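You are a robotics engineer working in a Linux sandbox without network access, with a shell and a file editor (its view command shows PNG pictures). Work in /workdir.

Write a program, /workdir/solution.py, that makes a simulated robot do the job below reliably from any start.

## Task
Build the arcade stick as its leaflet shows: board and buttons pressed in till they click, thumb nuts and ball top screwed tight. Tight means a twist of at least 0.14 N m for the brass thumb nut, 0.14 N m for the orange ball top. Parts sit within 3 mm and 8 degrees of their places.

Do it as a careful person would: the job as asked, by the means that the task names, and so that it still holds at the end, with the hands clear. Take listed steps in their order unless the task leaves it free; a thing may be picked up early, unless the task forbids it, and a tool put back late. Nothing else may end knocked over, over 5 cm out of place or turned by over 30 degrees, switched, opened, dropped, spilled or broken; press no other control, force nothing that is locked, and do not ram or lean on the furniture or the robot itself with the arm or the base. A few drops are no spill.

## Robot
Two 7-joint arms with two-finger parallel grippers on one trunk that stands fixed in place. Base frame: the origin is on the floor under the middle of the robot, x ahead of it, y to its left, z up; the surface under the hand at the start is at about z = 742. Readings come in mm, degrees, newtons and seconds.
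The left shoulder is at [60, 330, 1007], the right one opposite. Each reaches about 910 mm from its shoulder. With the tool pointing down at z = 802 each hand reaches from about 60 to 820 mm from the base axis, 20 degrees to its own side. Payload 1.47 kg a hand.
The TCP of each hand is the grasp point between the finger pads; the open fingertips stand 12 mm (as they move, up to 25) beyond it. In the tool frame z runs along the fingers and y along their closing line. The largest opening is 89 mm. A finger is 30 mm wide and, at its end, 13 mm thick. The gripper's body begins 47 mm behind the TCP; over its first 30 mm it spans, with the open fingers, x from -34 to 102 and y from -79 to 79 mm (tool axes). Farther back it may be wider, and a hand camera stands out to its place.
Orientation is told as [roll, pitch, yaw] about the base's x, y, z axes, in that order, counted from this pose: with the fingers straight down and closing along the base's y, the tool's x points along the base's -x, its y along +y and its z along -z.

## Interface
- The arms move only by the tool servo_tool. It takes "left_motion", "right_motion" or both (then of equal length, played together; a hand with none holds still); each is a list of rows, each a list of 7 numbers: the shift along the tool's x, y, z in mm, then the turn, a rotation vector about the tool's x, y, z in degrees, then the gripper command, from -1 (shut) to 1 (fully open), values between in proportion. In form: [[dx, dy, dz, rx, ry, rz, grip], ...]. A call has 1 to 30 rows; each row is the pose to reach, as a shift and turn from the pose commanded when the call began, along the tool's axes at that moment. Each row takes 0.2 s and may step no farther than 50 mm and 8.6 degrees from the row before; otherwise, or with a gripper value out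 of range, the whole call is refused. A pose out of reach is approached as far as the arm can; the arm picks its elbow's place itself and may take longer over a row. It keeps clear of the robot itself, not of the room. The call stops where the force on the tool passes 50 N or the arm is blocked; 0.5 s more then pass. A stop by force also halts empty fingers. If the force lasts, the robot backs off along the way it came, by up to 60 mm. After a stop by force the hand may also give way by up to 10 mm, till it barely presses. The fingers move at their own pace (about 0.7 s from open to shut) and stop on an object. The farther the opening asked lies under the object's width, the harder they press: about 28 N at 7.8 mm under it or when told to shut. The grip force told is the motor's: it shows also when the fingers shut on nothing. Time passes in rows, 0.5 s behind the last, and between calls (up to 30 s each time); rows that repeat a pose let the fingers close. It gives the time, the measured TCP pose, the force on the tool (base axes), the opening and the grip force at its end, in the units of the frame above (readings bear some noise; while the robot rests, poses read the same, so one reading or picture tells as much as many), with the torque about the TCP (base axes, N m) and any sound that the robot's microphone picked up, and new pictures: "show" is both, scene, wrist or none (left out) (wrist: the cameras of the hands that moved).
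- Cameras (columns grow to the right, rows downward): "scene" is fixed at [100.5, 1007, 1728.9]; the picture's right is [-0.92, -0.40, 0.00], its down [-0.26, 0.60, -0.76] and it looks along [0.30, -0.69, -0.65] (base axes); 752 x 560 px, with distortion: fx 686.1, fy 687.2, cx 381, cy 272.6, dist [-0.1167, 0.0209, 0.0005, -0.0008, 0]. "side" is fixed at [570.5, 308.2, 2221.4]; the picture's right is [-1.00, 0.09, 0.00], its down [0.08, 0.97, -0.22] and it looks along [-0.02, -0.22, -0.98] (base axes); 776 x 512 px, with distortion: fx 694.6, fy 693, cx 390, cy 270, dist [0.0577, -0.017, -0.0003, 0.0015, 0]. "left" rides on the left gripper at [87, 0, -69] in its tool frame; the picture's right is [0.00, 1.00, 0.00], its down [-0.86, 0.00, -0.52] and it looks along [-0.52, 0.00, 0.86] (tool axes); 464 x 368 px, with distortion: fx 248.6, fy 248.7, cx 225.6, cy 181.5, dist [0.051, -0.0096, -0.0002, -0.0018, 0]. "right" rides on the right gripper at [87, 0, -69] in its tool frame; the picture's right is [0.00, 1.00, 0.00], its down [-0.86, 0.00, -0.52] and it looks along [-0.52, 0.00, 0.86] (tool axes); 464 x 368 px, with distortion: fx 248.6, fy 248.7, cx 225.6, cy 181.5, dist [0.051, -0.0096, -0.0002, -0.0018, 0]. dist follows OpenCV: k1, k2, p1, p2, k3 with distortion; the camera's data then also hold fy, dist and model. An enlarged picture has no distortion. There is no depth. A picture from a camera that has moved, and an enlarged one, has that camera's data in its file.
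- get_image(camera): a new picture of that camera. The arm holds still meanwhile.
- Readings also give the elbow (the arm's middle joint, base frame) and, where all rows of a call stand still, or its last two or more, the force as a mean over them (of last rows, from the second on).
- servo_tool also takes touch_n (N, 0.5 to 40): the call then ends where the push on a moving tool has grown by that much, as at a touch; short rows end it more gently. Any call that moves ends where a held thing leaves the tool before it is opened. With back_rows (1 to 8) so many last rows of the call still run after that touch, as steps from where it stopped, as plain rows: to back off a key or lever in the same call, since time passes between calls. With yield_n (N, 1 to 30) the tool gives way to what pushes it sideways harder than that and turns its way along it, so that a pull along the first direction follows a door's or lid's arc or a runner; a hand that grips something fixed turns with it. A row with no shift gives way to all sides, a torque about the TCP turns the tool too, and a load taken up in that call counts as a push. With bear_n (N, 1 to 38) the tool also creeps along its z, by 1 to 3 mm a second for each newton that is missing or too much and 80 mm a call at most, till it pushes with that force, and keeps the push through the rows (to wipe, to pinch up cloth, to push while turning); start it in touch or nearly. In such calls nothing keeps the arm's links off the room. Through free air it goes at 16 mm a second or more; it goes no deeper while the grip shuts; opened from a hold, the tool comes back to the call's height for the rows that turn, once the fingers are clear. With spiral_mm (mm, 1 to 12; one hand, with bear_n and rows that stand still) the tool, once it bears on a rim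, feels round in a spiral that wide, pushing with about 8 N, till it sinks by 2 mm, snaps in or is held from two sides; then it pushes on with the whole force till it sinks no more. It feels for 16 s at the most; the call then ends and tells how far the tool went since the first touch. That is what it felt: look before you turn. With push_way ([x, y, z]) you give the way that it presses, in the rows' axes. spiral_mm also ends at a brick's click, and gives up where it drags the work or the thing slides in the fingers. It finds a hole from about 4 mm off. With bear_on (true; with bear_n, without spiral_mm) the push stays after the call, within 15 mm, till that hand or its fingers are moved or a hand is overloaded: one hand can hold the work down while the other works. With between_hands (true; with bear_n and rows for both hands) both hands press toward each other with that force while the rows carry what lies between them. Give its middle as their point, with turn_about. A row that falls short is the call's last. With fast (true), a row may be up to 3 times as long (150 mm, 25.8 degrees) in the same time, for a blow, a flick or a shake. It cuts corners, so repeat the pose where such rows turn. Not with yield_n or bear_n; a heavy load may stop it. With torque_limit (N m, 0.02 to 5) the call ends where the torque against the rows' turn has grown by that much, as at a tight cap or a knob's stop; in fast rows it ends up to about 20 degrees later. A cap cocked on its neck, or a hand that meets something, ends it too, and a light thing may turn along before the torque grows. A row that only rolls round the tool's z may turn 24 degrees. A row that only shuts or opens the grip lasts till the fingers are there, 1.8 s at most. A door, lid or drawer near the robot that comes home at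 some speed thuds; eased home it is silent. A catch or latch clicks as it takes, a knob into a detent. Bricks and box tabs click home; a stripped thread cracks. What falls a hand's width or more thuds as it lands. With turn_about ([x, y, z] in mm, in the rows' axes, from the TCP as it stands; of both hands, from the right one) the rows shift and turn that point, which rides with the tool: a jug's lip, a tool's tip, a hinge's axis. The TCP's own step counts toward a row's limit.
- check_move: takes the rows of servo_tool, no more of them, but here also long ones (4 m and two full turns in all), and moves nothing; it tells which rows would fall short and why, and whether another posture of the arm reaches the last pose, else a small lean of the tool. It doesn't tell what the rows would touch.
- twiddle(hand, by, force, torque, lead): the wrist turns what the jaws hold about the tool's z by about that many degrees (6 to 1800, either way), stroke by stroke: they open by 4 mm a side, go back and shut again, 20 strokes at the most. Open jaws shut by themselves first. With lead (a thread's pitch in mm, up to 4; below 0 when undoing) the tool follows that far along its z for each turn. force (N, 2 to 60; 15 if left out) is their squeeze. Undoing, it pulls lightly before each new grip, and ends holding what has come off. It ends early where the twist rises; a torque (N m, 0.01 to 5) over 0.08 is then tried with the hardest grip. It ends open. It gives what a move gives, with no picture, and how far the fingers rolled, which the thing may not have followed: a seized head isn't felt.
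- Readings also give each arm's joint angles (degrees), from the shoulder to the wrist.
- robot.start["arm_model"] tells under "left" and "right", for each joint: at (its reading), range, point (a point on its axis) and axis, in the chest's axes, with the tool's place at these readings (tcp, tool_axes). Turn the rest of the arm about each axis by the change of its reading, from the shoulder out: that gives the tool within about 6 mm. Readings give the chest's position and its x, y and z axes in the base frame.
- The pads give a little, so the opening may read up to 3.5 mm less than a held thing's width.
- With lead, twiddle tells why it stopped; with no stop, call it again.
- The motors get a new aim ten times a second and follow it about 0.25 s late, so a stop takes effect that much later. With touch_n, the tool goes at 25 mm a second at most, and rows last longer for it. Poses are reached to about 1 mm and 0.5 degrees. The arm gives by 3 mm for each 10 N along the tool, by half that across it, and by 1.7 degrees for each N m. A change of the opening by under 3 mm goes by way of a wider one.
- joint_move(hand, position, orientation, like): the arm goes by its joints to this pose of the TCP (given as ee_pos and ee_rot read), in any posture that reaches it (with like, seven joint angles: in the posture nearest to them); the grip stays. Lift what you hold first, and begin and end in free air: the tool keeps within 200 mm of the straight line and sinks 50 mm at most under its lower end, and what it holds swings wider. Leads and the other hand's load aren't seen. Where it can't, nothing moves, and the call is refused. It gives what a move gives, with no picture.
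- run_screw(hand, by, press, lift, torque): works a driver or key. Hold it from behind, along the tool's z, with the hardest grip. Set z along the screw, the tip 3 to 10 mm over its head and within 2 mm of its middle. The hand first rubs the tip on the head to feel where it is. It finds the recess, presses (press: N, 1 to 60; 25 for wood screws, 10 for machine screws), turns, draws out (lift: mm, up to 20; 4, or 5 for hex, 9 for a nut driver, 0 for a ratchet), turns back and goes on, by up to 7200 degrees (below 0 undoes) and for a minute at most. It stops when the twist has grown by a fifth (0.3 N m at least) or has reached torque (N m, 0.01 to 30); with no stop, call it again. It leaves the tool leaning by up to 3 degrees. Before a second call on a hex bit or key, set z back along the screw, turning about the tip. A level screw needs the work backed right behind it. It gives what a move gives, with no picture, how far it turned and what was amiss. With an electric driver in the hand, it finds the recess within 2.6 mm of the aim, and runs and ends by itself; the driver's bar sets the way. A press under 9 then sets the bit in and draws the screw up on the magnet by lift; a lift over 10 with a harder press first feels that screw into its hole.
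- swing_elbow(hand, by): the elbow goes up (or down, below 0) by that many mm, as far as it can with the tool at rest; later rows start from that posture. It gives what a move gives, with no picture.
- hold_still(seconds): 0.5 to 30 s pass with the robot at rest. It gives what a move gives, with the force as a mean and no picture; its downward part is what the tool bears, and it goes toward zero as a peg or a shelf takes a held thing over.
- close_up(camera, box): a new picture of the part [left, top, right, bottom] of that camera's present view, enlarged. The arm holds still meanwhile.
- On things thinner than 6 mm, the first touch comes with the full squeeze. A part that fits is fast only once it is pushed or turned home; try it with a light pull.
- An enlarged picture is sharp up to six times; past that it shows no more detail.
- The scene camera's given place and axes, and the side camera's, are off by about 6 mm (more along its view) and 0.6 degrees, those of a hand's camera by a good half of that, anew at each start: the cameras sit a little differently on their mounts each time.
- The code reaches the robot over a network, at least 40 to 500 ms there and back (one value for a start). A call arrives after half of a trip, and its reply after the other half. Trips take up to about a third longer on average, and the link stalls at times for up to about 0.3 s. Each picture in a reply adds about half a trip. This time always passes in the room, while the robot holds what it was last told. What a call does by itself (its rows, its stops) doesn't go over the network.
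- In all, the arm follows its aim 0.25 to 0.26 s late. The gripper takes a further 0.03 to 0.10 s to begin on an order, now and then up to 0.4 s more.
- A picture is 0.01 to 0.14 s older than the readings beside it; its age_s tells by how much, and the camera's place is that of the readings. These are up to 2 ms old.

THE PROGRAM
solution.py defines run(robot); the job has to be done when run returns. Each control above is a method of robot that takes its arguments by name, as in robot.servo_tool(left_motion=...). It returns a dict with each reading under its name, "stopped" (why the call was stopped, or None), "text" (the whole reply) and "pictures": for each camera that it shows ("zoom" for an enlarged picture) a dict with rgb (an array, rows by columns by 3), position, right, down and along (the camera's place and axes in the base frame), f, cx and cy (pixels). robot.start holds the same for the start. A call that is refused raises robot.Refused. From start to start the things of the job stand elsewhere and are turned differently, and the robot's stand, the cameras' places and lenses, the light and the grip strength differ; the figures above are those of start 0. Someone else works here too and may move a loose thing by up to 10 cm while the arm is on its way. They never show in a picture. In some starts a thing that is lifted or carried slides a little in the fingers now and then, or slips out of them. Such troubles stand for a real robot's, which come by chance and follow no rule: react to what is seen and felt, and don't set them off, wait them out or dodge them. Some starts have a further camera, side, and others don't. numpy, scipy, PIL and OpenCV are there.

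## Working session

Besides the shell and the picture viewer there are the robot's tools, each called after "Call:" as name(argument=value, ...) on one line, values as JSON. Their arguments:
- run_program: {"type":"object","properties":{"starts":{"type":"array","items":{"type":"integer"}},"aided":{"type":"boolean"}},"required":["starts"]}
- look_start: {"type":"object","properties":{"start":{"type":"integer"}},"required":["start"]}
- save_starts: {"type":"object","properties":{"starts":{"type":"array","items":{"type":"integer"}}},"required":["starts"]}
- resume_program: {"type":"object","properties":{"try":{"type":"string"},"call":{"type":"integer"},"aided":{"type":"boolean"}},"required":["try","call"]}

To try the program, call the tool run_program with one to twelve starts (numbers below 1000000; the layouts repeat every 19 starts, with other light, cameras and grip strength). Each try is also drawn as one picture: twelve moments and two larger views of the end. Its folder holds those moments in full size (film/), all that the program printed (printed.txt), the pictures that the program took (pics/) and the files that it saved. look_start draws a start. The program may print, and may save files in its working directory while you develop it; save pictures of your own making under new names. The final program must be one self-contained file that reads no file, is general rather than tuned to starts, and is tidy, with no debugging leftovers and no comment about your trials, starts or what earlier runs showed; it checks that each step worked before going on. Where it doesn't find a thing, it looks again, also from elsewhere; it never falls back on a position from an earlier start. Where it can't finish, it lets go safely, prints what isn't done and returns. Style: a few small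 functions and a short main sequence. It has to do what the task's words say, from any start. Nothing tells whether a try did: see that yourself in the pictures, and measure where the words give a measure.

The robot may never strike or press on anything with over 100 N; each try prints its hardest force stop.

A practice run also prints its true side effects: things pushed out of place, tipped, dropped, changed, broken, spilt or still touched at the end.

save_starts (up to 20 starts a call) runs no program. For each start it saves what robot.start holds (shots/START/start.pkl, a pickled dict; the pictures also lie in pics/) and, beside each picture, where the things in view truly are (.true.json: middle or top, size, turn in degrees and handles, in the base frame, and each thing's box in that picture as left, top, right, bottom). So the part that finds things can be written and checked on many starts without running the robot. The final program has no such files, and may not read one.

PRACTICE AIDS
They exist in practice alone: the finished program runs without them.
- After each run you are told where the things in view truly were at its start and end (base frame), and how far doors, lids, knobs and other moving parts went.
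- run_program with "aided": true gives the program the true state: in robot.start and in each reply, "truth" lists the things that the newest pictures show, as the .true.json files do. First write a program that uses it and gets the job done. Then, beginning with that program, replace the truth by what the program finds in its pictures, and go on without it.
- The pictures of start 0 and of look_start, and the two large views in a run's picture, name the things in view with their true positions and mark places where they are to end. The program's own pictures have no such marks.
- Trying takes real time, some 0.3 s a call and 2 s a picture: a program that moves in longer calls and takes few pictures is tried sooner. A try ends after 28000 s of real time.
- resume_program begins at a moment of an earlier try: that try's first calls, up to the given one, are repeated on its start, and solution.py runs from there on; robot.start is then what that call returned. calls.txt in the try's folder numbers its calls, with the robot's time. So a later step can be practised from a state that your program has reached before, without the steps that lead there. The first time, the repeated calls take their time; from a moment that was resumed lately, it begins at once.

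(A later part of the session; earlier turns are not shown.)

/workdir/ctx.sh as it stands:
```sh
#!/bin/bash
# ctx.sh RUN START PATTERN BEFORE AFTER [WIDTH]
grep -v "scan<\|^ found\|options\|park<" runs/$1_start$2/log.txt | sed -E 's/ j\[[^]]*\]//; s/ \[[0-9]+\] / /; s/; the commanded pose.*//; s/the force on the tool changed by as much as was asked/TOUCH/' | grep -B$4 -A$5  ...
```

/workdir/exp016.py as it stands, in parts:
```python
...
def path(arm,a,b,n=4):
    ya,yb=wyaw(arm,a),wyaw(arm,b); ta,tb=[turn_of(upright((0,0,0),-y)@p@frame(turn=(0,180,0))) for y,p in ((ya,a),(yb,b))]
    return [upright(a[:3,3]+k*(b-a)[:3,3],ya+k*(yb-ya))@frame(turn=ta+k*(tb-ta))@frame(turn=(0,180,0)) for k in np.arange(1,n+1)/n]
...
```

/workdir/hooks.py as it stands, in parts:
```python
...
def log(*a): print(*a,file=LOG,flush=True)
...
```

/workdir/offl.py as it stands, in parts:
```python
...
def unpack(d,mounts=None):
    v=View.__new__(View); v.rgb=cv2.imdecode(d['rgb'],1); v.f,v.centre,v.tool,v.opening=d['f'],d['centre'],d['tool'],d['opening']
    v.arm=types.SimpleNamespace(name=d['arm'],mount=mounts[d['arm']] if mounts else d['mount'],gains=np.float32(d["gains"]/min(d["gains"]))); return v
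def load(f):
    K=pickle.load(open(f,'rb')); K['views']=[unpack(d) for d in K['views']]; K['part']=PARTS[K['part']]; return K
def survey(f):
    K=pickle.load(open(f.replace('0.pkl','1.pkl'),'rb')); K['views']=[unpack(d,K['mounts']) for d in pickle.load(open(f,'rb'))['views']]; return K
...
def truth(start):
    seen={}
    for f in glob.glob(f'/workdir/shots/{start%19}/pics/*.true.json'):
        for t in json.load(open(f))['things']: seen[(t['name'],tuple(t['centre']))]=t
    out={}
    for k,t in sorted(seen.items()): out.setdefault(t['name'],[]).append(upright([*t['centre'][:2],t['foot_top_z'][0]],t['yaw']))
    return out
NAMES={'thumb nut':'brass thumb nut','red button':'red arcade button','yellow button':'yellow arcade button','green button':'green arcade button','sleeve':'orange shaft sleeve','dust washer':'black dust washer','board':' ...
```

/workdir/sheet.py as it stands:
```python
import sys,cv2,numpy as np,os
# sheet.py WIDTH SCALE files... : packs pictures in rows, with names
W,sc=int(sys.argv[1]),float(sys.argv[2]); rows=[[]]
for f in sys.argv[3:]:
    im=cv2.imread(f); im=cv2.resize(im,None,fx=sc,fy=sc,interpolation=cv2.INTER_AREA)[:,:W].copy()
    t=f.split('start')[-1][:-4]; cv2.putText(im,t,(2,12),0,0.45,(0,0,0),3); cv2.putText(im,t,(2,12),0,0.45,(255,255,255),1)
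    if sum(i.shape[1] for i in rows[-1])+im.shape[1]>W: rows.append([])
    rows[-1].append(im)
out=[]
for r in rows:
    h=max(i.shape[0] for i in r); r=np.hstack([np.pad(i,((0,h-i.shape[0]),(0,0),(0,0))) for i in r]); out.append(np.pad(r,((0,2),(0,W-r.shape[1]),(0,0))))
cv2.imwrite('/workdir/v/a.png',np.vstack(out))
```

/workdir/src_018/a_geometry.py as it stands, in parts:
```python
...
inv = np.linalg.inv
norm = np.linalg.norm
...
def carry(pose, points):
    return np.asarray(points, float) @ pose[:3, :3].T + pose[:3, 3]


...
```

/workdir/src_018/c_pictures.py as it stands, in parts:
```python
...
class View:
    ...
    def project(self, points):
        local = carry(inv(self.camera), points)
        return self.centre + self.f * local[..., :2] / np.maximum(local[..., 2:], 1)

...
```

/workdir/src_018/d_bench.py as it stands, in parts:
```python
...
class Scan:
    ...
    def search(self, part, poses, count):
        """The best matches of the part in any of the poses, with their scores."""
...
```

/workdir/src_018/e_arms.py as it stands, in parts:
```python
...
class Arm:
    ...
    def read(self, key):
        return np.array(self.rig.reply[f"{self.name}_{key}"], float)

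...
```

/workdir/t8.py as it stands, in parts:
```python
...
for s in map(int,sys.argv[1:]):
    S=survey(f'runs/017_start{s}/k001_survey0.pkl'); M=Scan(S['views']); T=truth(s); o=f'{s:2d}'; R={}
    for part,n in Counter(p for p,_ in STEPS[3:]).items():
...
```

View /workdir/v/a.png

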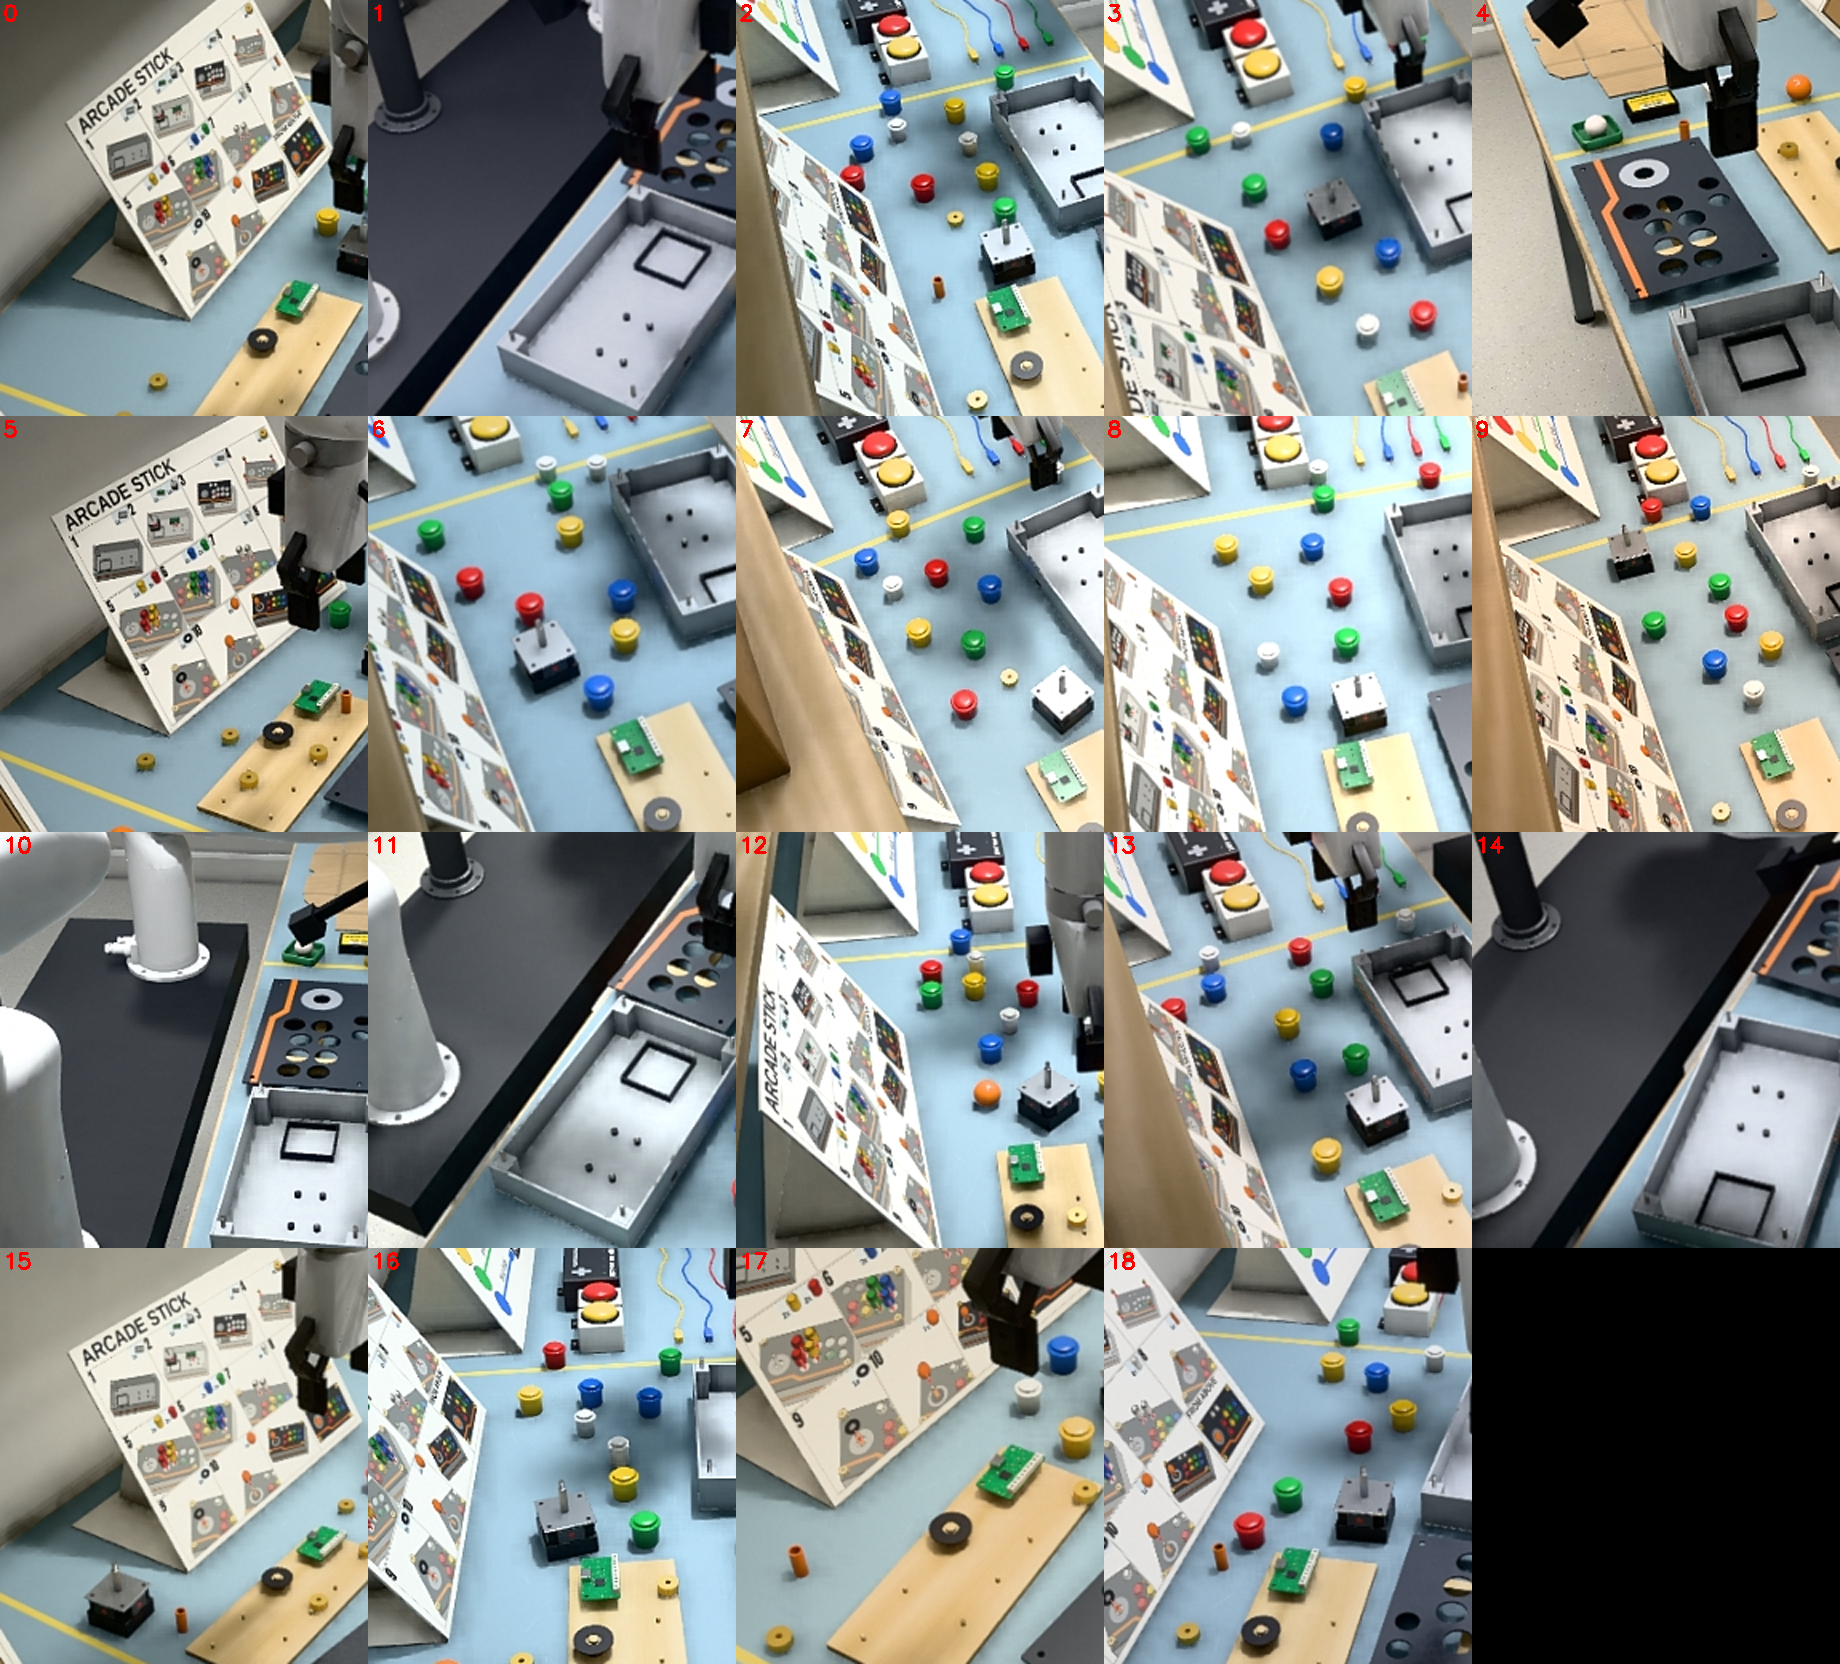

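```bash
cd /workdir && find runs/00* start0 -name "*.png" | grep -v film | head -40; python3 - <<'EOF'
exec(open('offl.py').read())
ims=[]
for s in (1,4,10,11,0,9,12,13):
    K=survey(f'runs/017_start{s}/k001_survey0.pkl') if os.path.exists(f'runs/017_start{s}/k001_survey1.pkl') else None
    V=K['views'] if K else [unpack(d) for d in pickle.load(open(f'runs/017_start{s}/k001_survey0.pkl','rb'))['views']]
    b=truth(s)['green encoder board'][0][:3,3]; p=np.array([b[0]+150,b[1]-215,790])
    def sc(v):
        u=v.project(p); return norm(u-(232,150))+1e3*(carry(inv(v.camera),p)[2]<50)
    v=min(V,key=sc); im=v.rgb[...,::-1].copy(); cv2.putText(im,str(s),(3,20),0,0.7,(0,0,255),2); ims.append(im)
cv2.imwrite('v/a.png',np.vstack([np.hstack(ims[:4]),np.hstack(ims[4:])]))
EOF
```

```text
runs/003_start0/full.png
runs/003_start0/col0.png
runs/003_start0/leaf00.png
runs/003_start0/full2.png
runs/003_start0/leaf23.png
runs/003_start0/leaf20.png
runs/003_start0/col3.png
runs/003_start0/leaf11.png
runs/003_start0/col1.png
runs/003_start0/leaf10.png
runs/003_start0/leaf12.png
runs/003_start0/leaf13.png
runs/003_start0/leaf03.png
runs/003_start0/leaf01.png
runs/003_start0/leaf21.png
runs/003_start0/leaf22.png
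runs/003_start0/leaf02.png
runs/003_start0/col2.png
runs/004_start0/e_lever.png
runs/004_start0/f_button.png
runs/004_start0/c_washer.png
runs/004_start0/n_case.png
runs/004_start0/i_sleeve.png
runs/004_start0/p_case.png
runs/004_start0/m_case.png
runs/004_start0/g_nut.png
runs/004_start0/l_panel.png
runs/004_start0/j_ball.png
runs/004_start0/h_nut.png
runs/004_start0/k_panel.png
runs/004_start0/o_case.png
runs/004_start0/d_lever.png
runs/004_start0/b_board.png
runs/004_start0/a_board.png
runs/005_start0/pL6.png
runs/005_start0/fing3.png
runs/005_start0/pL1.png
runs/005_start0/pR2.png
runs/005_start0/cR1.png
runs/005_start0/own.png
```

View /workdir/v/a.png

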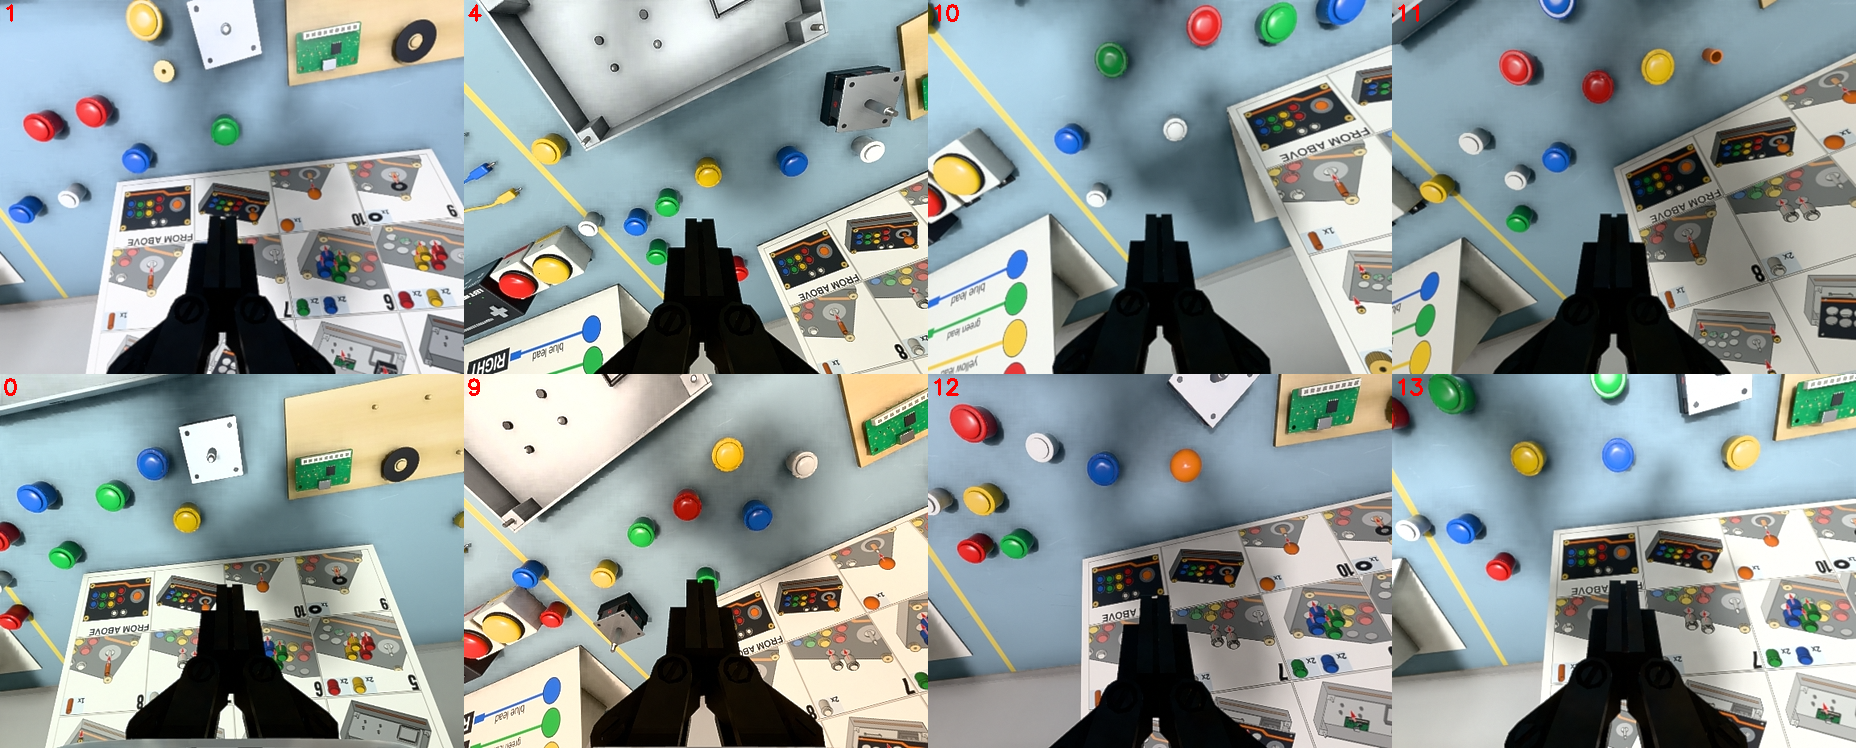

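```bash
cd /workdir && python3 - <<'EOF'
import cv2,numpy as np
L=lambda f,r=True:(lambda im:cv2.resize(im[::-1,::-1] if r else im,(620,500),interpolation=cv2.INTER_CUBIC))(cv2.imread(f))
a=[L('runs/003_start0/leaf01.png',False),L('runs/003_start0/leaf02.png',False),L('runs/003_start0/leaf03.png',False)]
b=[L('runs/018_start4/k005_id_lever.jpg',False),L('runs/004_start0/d_lever.png',False),L('runs/004_start0/e_lever.png',False)]
b[0]=cv2.resize(cv2.imread('runs/018_start4/k016_id_board.jpg' if False else 'runs/003_start0/leaf23.png'),(620,500))
cv2.imwrite('v/a.png',np.vstack([np.hstack(a),np.hstack(b)]))
EOF
```

```text
(no output)
```

View /workdir/v/a.png

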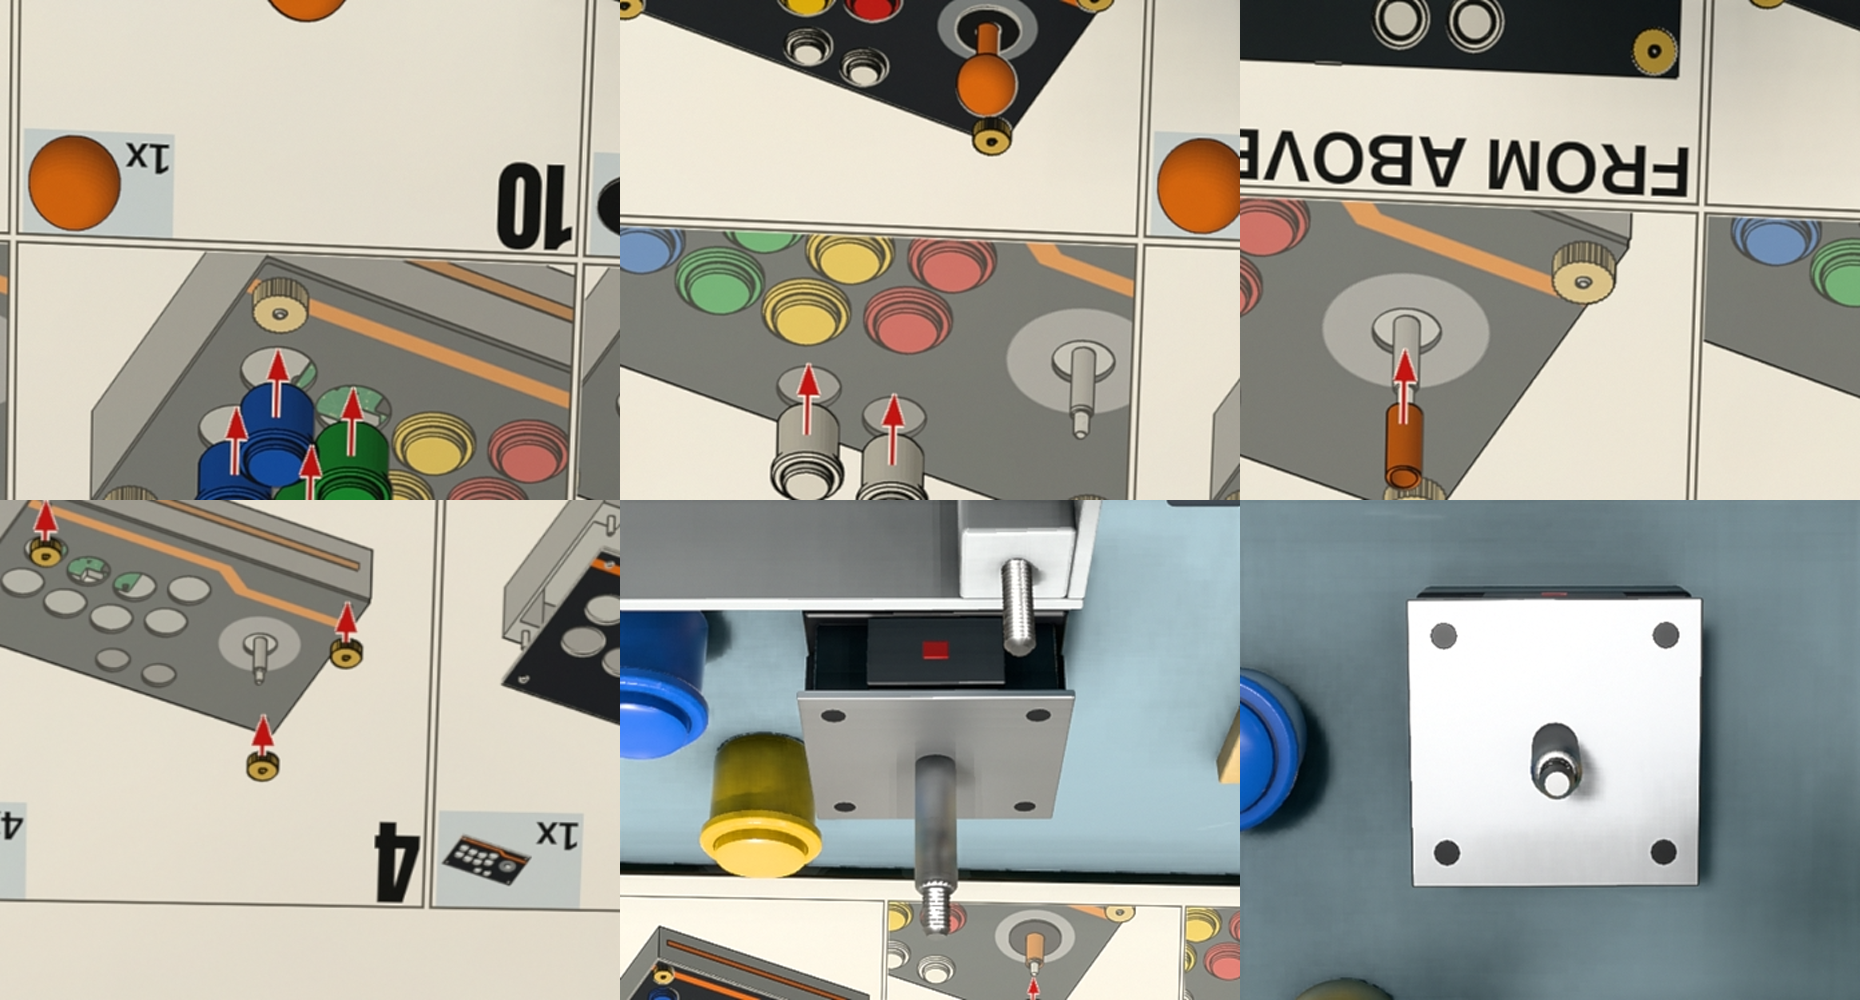

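```bash
cd /workdir && ./ctx.sh 018 13 "k054_id" 0 40 | grep -v "travel<go_to_best.*o8[89]\|settle" | head -32; python3 sheet.py 1860 1 runs/018_start13/k05[4-9]*.jpg runs/018_start13/k06[0-3]*.jpg
```

```text
  k054_id_thumb q 0.83 [556.31, 323.48, 753.29] yaw 92.3 tilt 89.9 moved [-7.69, -0.52, 11.29]
    t1055 l work_fingers<take<mount<mount [573.1, 323.8, 816.3] [0.2, -19.7, -177.7] F[-0.2, 0.2, -0.5] o36.0 
  k055_take_thumb q 0.90 [557.28, 323.36, 753.29] yaw 91.9 tilt 89.9 moved [0.97, -0.12, -0.0]
    t1060 l lower<close_on<take [571.8, 324.2, 771.6] [-0.1, -20.0, -177.6] F[-0.4, -0.1, 0.5] o36.0 
    t1061 l work_fingers<close_on<take<mount [571.8, 324.3, 771.7] [-0.1, -20.0, -177.6] F[0.5, 0.7, -0.2] o21.3 
    t1063 l close_on<take<mount [571.3, 325.3, 802.0] [-0.1, -20.0, -177.6] F[0.0, -0.7, 0.4] o21.3 
  k056_check_grasp_thumb q 0.84 [557.16, 324.42, 783.59] yaw -177.3 tilt 89.9 moved [0.38, 0.06, -0.0]
      free q 0.91 [555.72, 324.53, 782.93] yaw -2.8 tilt 90.0 moved [-1.06, 0.17, -0.67]
    t1069 l travel<go_to_best [478.4, 95.7, 893.2] [0.4, 60.0, 105.3] F[0.2, 0.1, -0.2] o21.3 
    t1071 l travel<go_to_best [475.2, 96.7, 781.2] [0.5, 59.9, 105.4] F[0.3, -0.5, -0.4] o21.3 
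    t1073 l lower<set_down<mount [475.1, 96.5, 767.8] [0.5, 59.9, 105.4] F[-0.1, 0.0, -0.2] o21.3 
    t1074 l work_fingers<let_go<release<set_do [475.0, 96.5, 767.9] [-0.2, 59.5, 104.8] F[0.7, 0.2, 0.3] o31.6 
    t1076 l let_go<release<set_down [474.2, 95.9, 792.7] [-0.2, 59.5, 104.8] F[0.5, -0.8, -0.4] o31.6 
  k057_id_thumb q 0.94 [479.14, 81.15, 742.0] yaw 104.8 tilt 0.0 moved [0.06, 0.85, 0.0]
    t1094 l work_fingers<take<mount<mount [476.5, 81.1, 815.1] [-0.1, 0.4, 59.9] F[-0.4, 0.6, 0.7] o36.2 
  k058_take_thumb q 0.85 [479.2, 81.17, 742.0] yaw 104.8 tilt 0.0 moved [0.05, 0.02, 0.0]
    t1101 l lower<close_on<take [479.0, 81.9, 771.2] [0.0, -0.1, 59.9] F[0.4, 0.1, 1.3] o36.2 
    t1102 l work_fingers<close_on<take<mount [479.0, 82.0, 771.3] [0.0, -0.1, 59.9] F[0.0, 0.4, 0.6] o22.1 
    t1104 l close_on<take<mount [479.3, 82.2, 800.8] [0.4, -0.1, 59.9] F[-0.6, 0.1, -0.4] o22.1 
  k059_check_grasp_thumb q 0.90 [478.7, 81.99, 771.5] yaw 59.8 tilt 0.4 moved [-0.62, 0.52, 0.0]
      free q 0.92 [478.41, 82.07, 771.55] yaw 59.8 tilt 1.9 moved [-0.91, 0.6, 0.05]
    t1108 l travel<go_to_best [398.9, 55.6, 851.5] [0.0, 0.0, 59.5] F[1.1, -0.6, -0.6] o22.1 
  k060_follow_lid_top q 0.90 [330.62, -61.85, 792.0] yaw 89.7 tilt 0.0 moved [-0.5, -0.36, -0.0] in case [-0.4, 0.5, 50.0]
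  k061_check_grasp_thumb q 0.82 [398.43, 55.22, 822.2] yaw 59.4 tilt 0.1 moved [-0.02, -0.03, -0.0] in case [117.5, -67.1, 80.2]
      free q 0.85 [398.21, 54.95, 822.44] yaw 59.4 tilt 0.7 moved [-0.24, -0.3, 0.24]
    t1115 l lower<feel_in [401.0, 55.9, 829.0] [0.1, 0.0, 59.5] F[0.5, 0.1, -0.5] o22.1 stopped in row 6 (left hand): TOUCH
    t1116 l work_fingers<let_go<release<insert [401.0, 55.9, 828.9] [0.1, 0.0, 59.5] F[-0.2, -0.2, -0.6] o32.0 
    t1118 l let_go<release<insert [400.2, 56.3, 853.9] [0.1, 0.0, 59.5] F[1.0, 0.3, 0.1] o32.0 
  k062_follow_lid_top q 0.80 [330.91, -61.85, 792.0] yaw 89.7 tilt 0.0 moved [0.29, 0.01, -0.0] in case [0.0, -0.3, 50.0]
```

View /workdir/v/a.png

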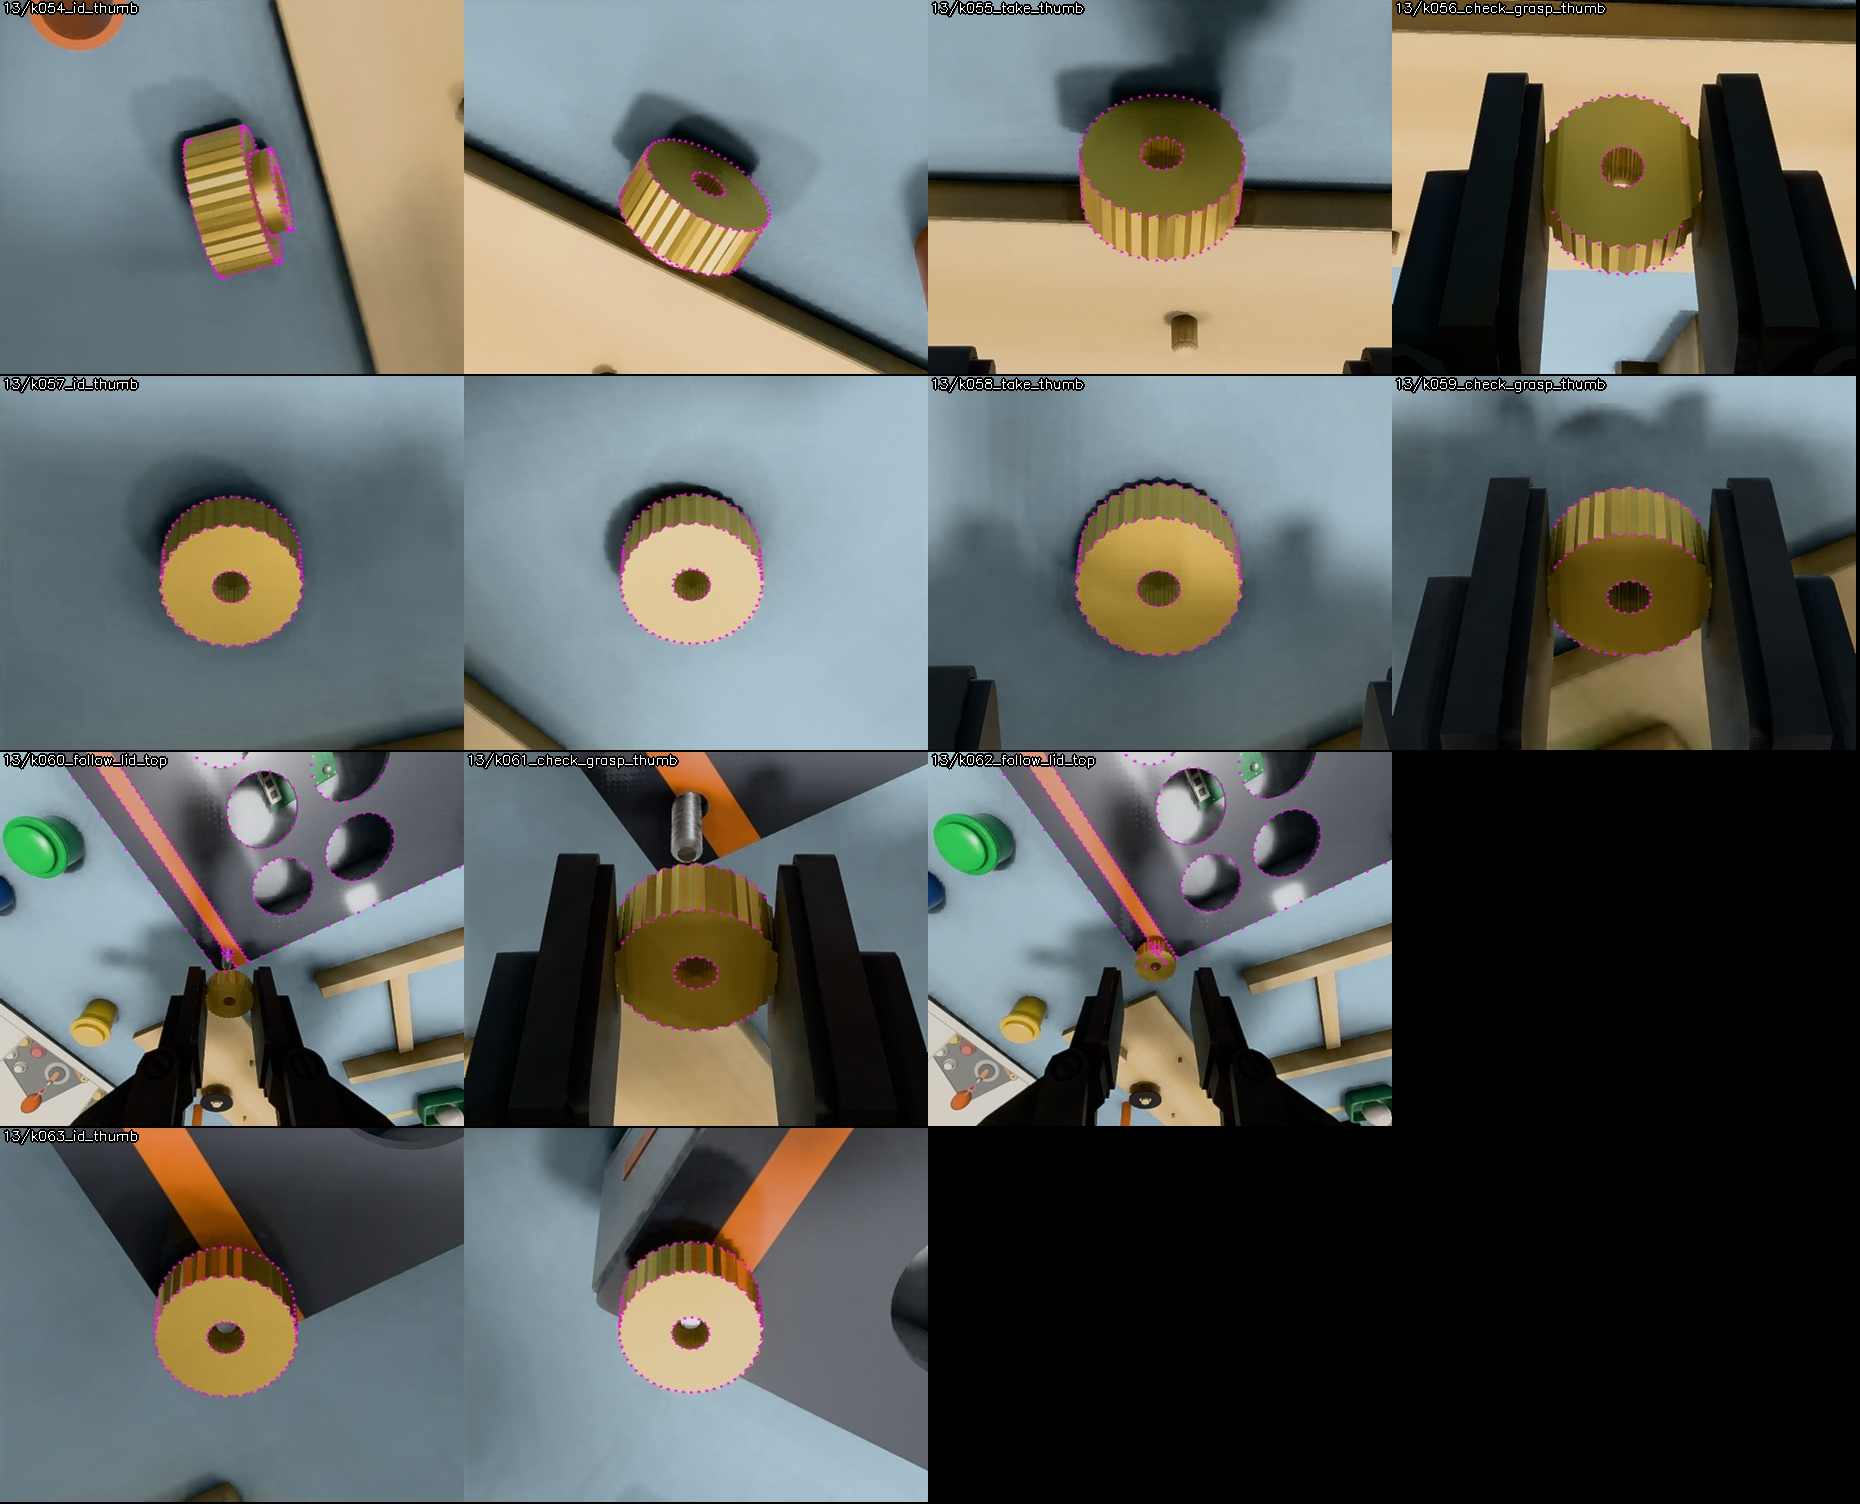

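```bash
cd /workdir && cat > sm.py <<'EOF'
import re,glob,sys
for f in sorted(glob.glob('runs/%s_start*/log.txt'%sys.argv[1]),key=lambda f:int(f.split('start')[1].split('/')[0])):
    out=[];cur=None
    for l in open(f):
        if l.startswith('STEP'): w=l.split(); out.append(' '+w[1]+w[2][0]+':'); continue
        if not out: out.append('pre:')
        if l.startswith('SETBACK'): out.append('!')
        elif l.startswith('DONE'): pass
        elif l.startswith('    t'):
            who=l.split()[3]
            if 'heard' in l:
                h=re.search(r'heard: ([^|\n]*)',l)[1].strip(); out.append({'snap':'*' if 'press' in who else '+'}.get(h,'<'+h+'>'))
            if who.startswith('bear<feel'): out.append('S')
            elif who.startswith('insert<'): out.append('R')
            elif who.startswith('lower<set_down'): out.append('D')
            elif who.startswith('joint') or (who.startswith('park') and 'joint' in l): out.append('J')
            elif who.startswith('twiddle'): out.append('('+re.search(r'rolled: ([-\d]+)',l)[1]+('T' if 'rose to the torque' in l else 's' if 'slip' in l else '?' if 'stopped:' in l else '')+')')
            elif 'stopped' in l and not who.startswith(('lower<feel','lower<press')): out.append('['+who.split('<')[0]+'<'+(who.split('<')+[''])[1][:5]+']')
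    print(f.split('/')[1][9:],''.join(out))
EOF
python3 sm.py 018
```

```text
Traceback (most recent call last):
  File "/workdir/sm.py", line 10, in <module>
    who=l.split()[3]
        ~~~~~~~~~^^^
IndexError: list index out of range
```

```bash
cd /workdir && ls && wc -l src/*.py && cat build.py
```

```text
M007.pkl
build.py
core.py
ctx.sh
dev.py
exp.py
exp014.py
exp016.py
geo.py
hooks.py
layouts.py
lib0.py
mock.py
mont.py
off.py
offl.py
pg.py
pics
runs
shapes.py
sheet.py
shots
sm.py
solution.py
src
src_017
src_018
st.py
start0
t1.py
t10.py
t11.py
t2.py
t3.py
t4.py
t5.py
t6.py
t7.py
t8.py
t9.py
v
var1.py
var2.py
  168 src/a_geometry.py
  108 src/b_kit.py
  203 src/c_pictures.py
  133 src/d_bench.py
  223 src/e_arms.py
  393 src/f_job.py
 1228 total
import glob,sys,pickle
s=''.join(open(f).read() for f in sorted(glob.glob('/workdir/src/*.py'))).rstrip('\n')+'\n'
if len(sys.argv)>1:
    L=[pickle.load(open(f'/workdir/shots/{k}/start.pkl','rb'))['left_ee_pos'] for k in range(19)]
    s+=open('/workdir/hooks.py').read()+f'LAYOUTS={L}\n'
    if sys.argv[1]!='-': s+=open(sys.argv[1]).read()
open('/workdir/solution.py','w').write(s)
```

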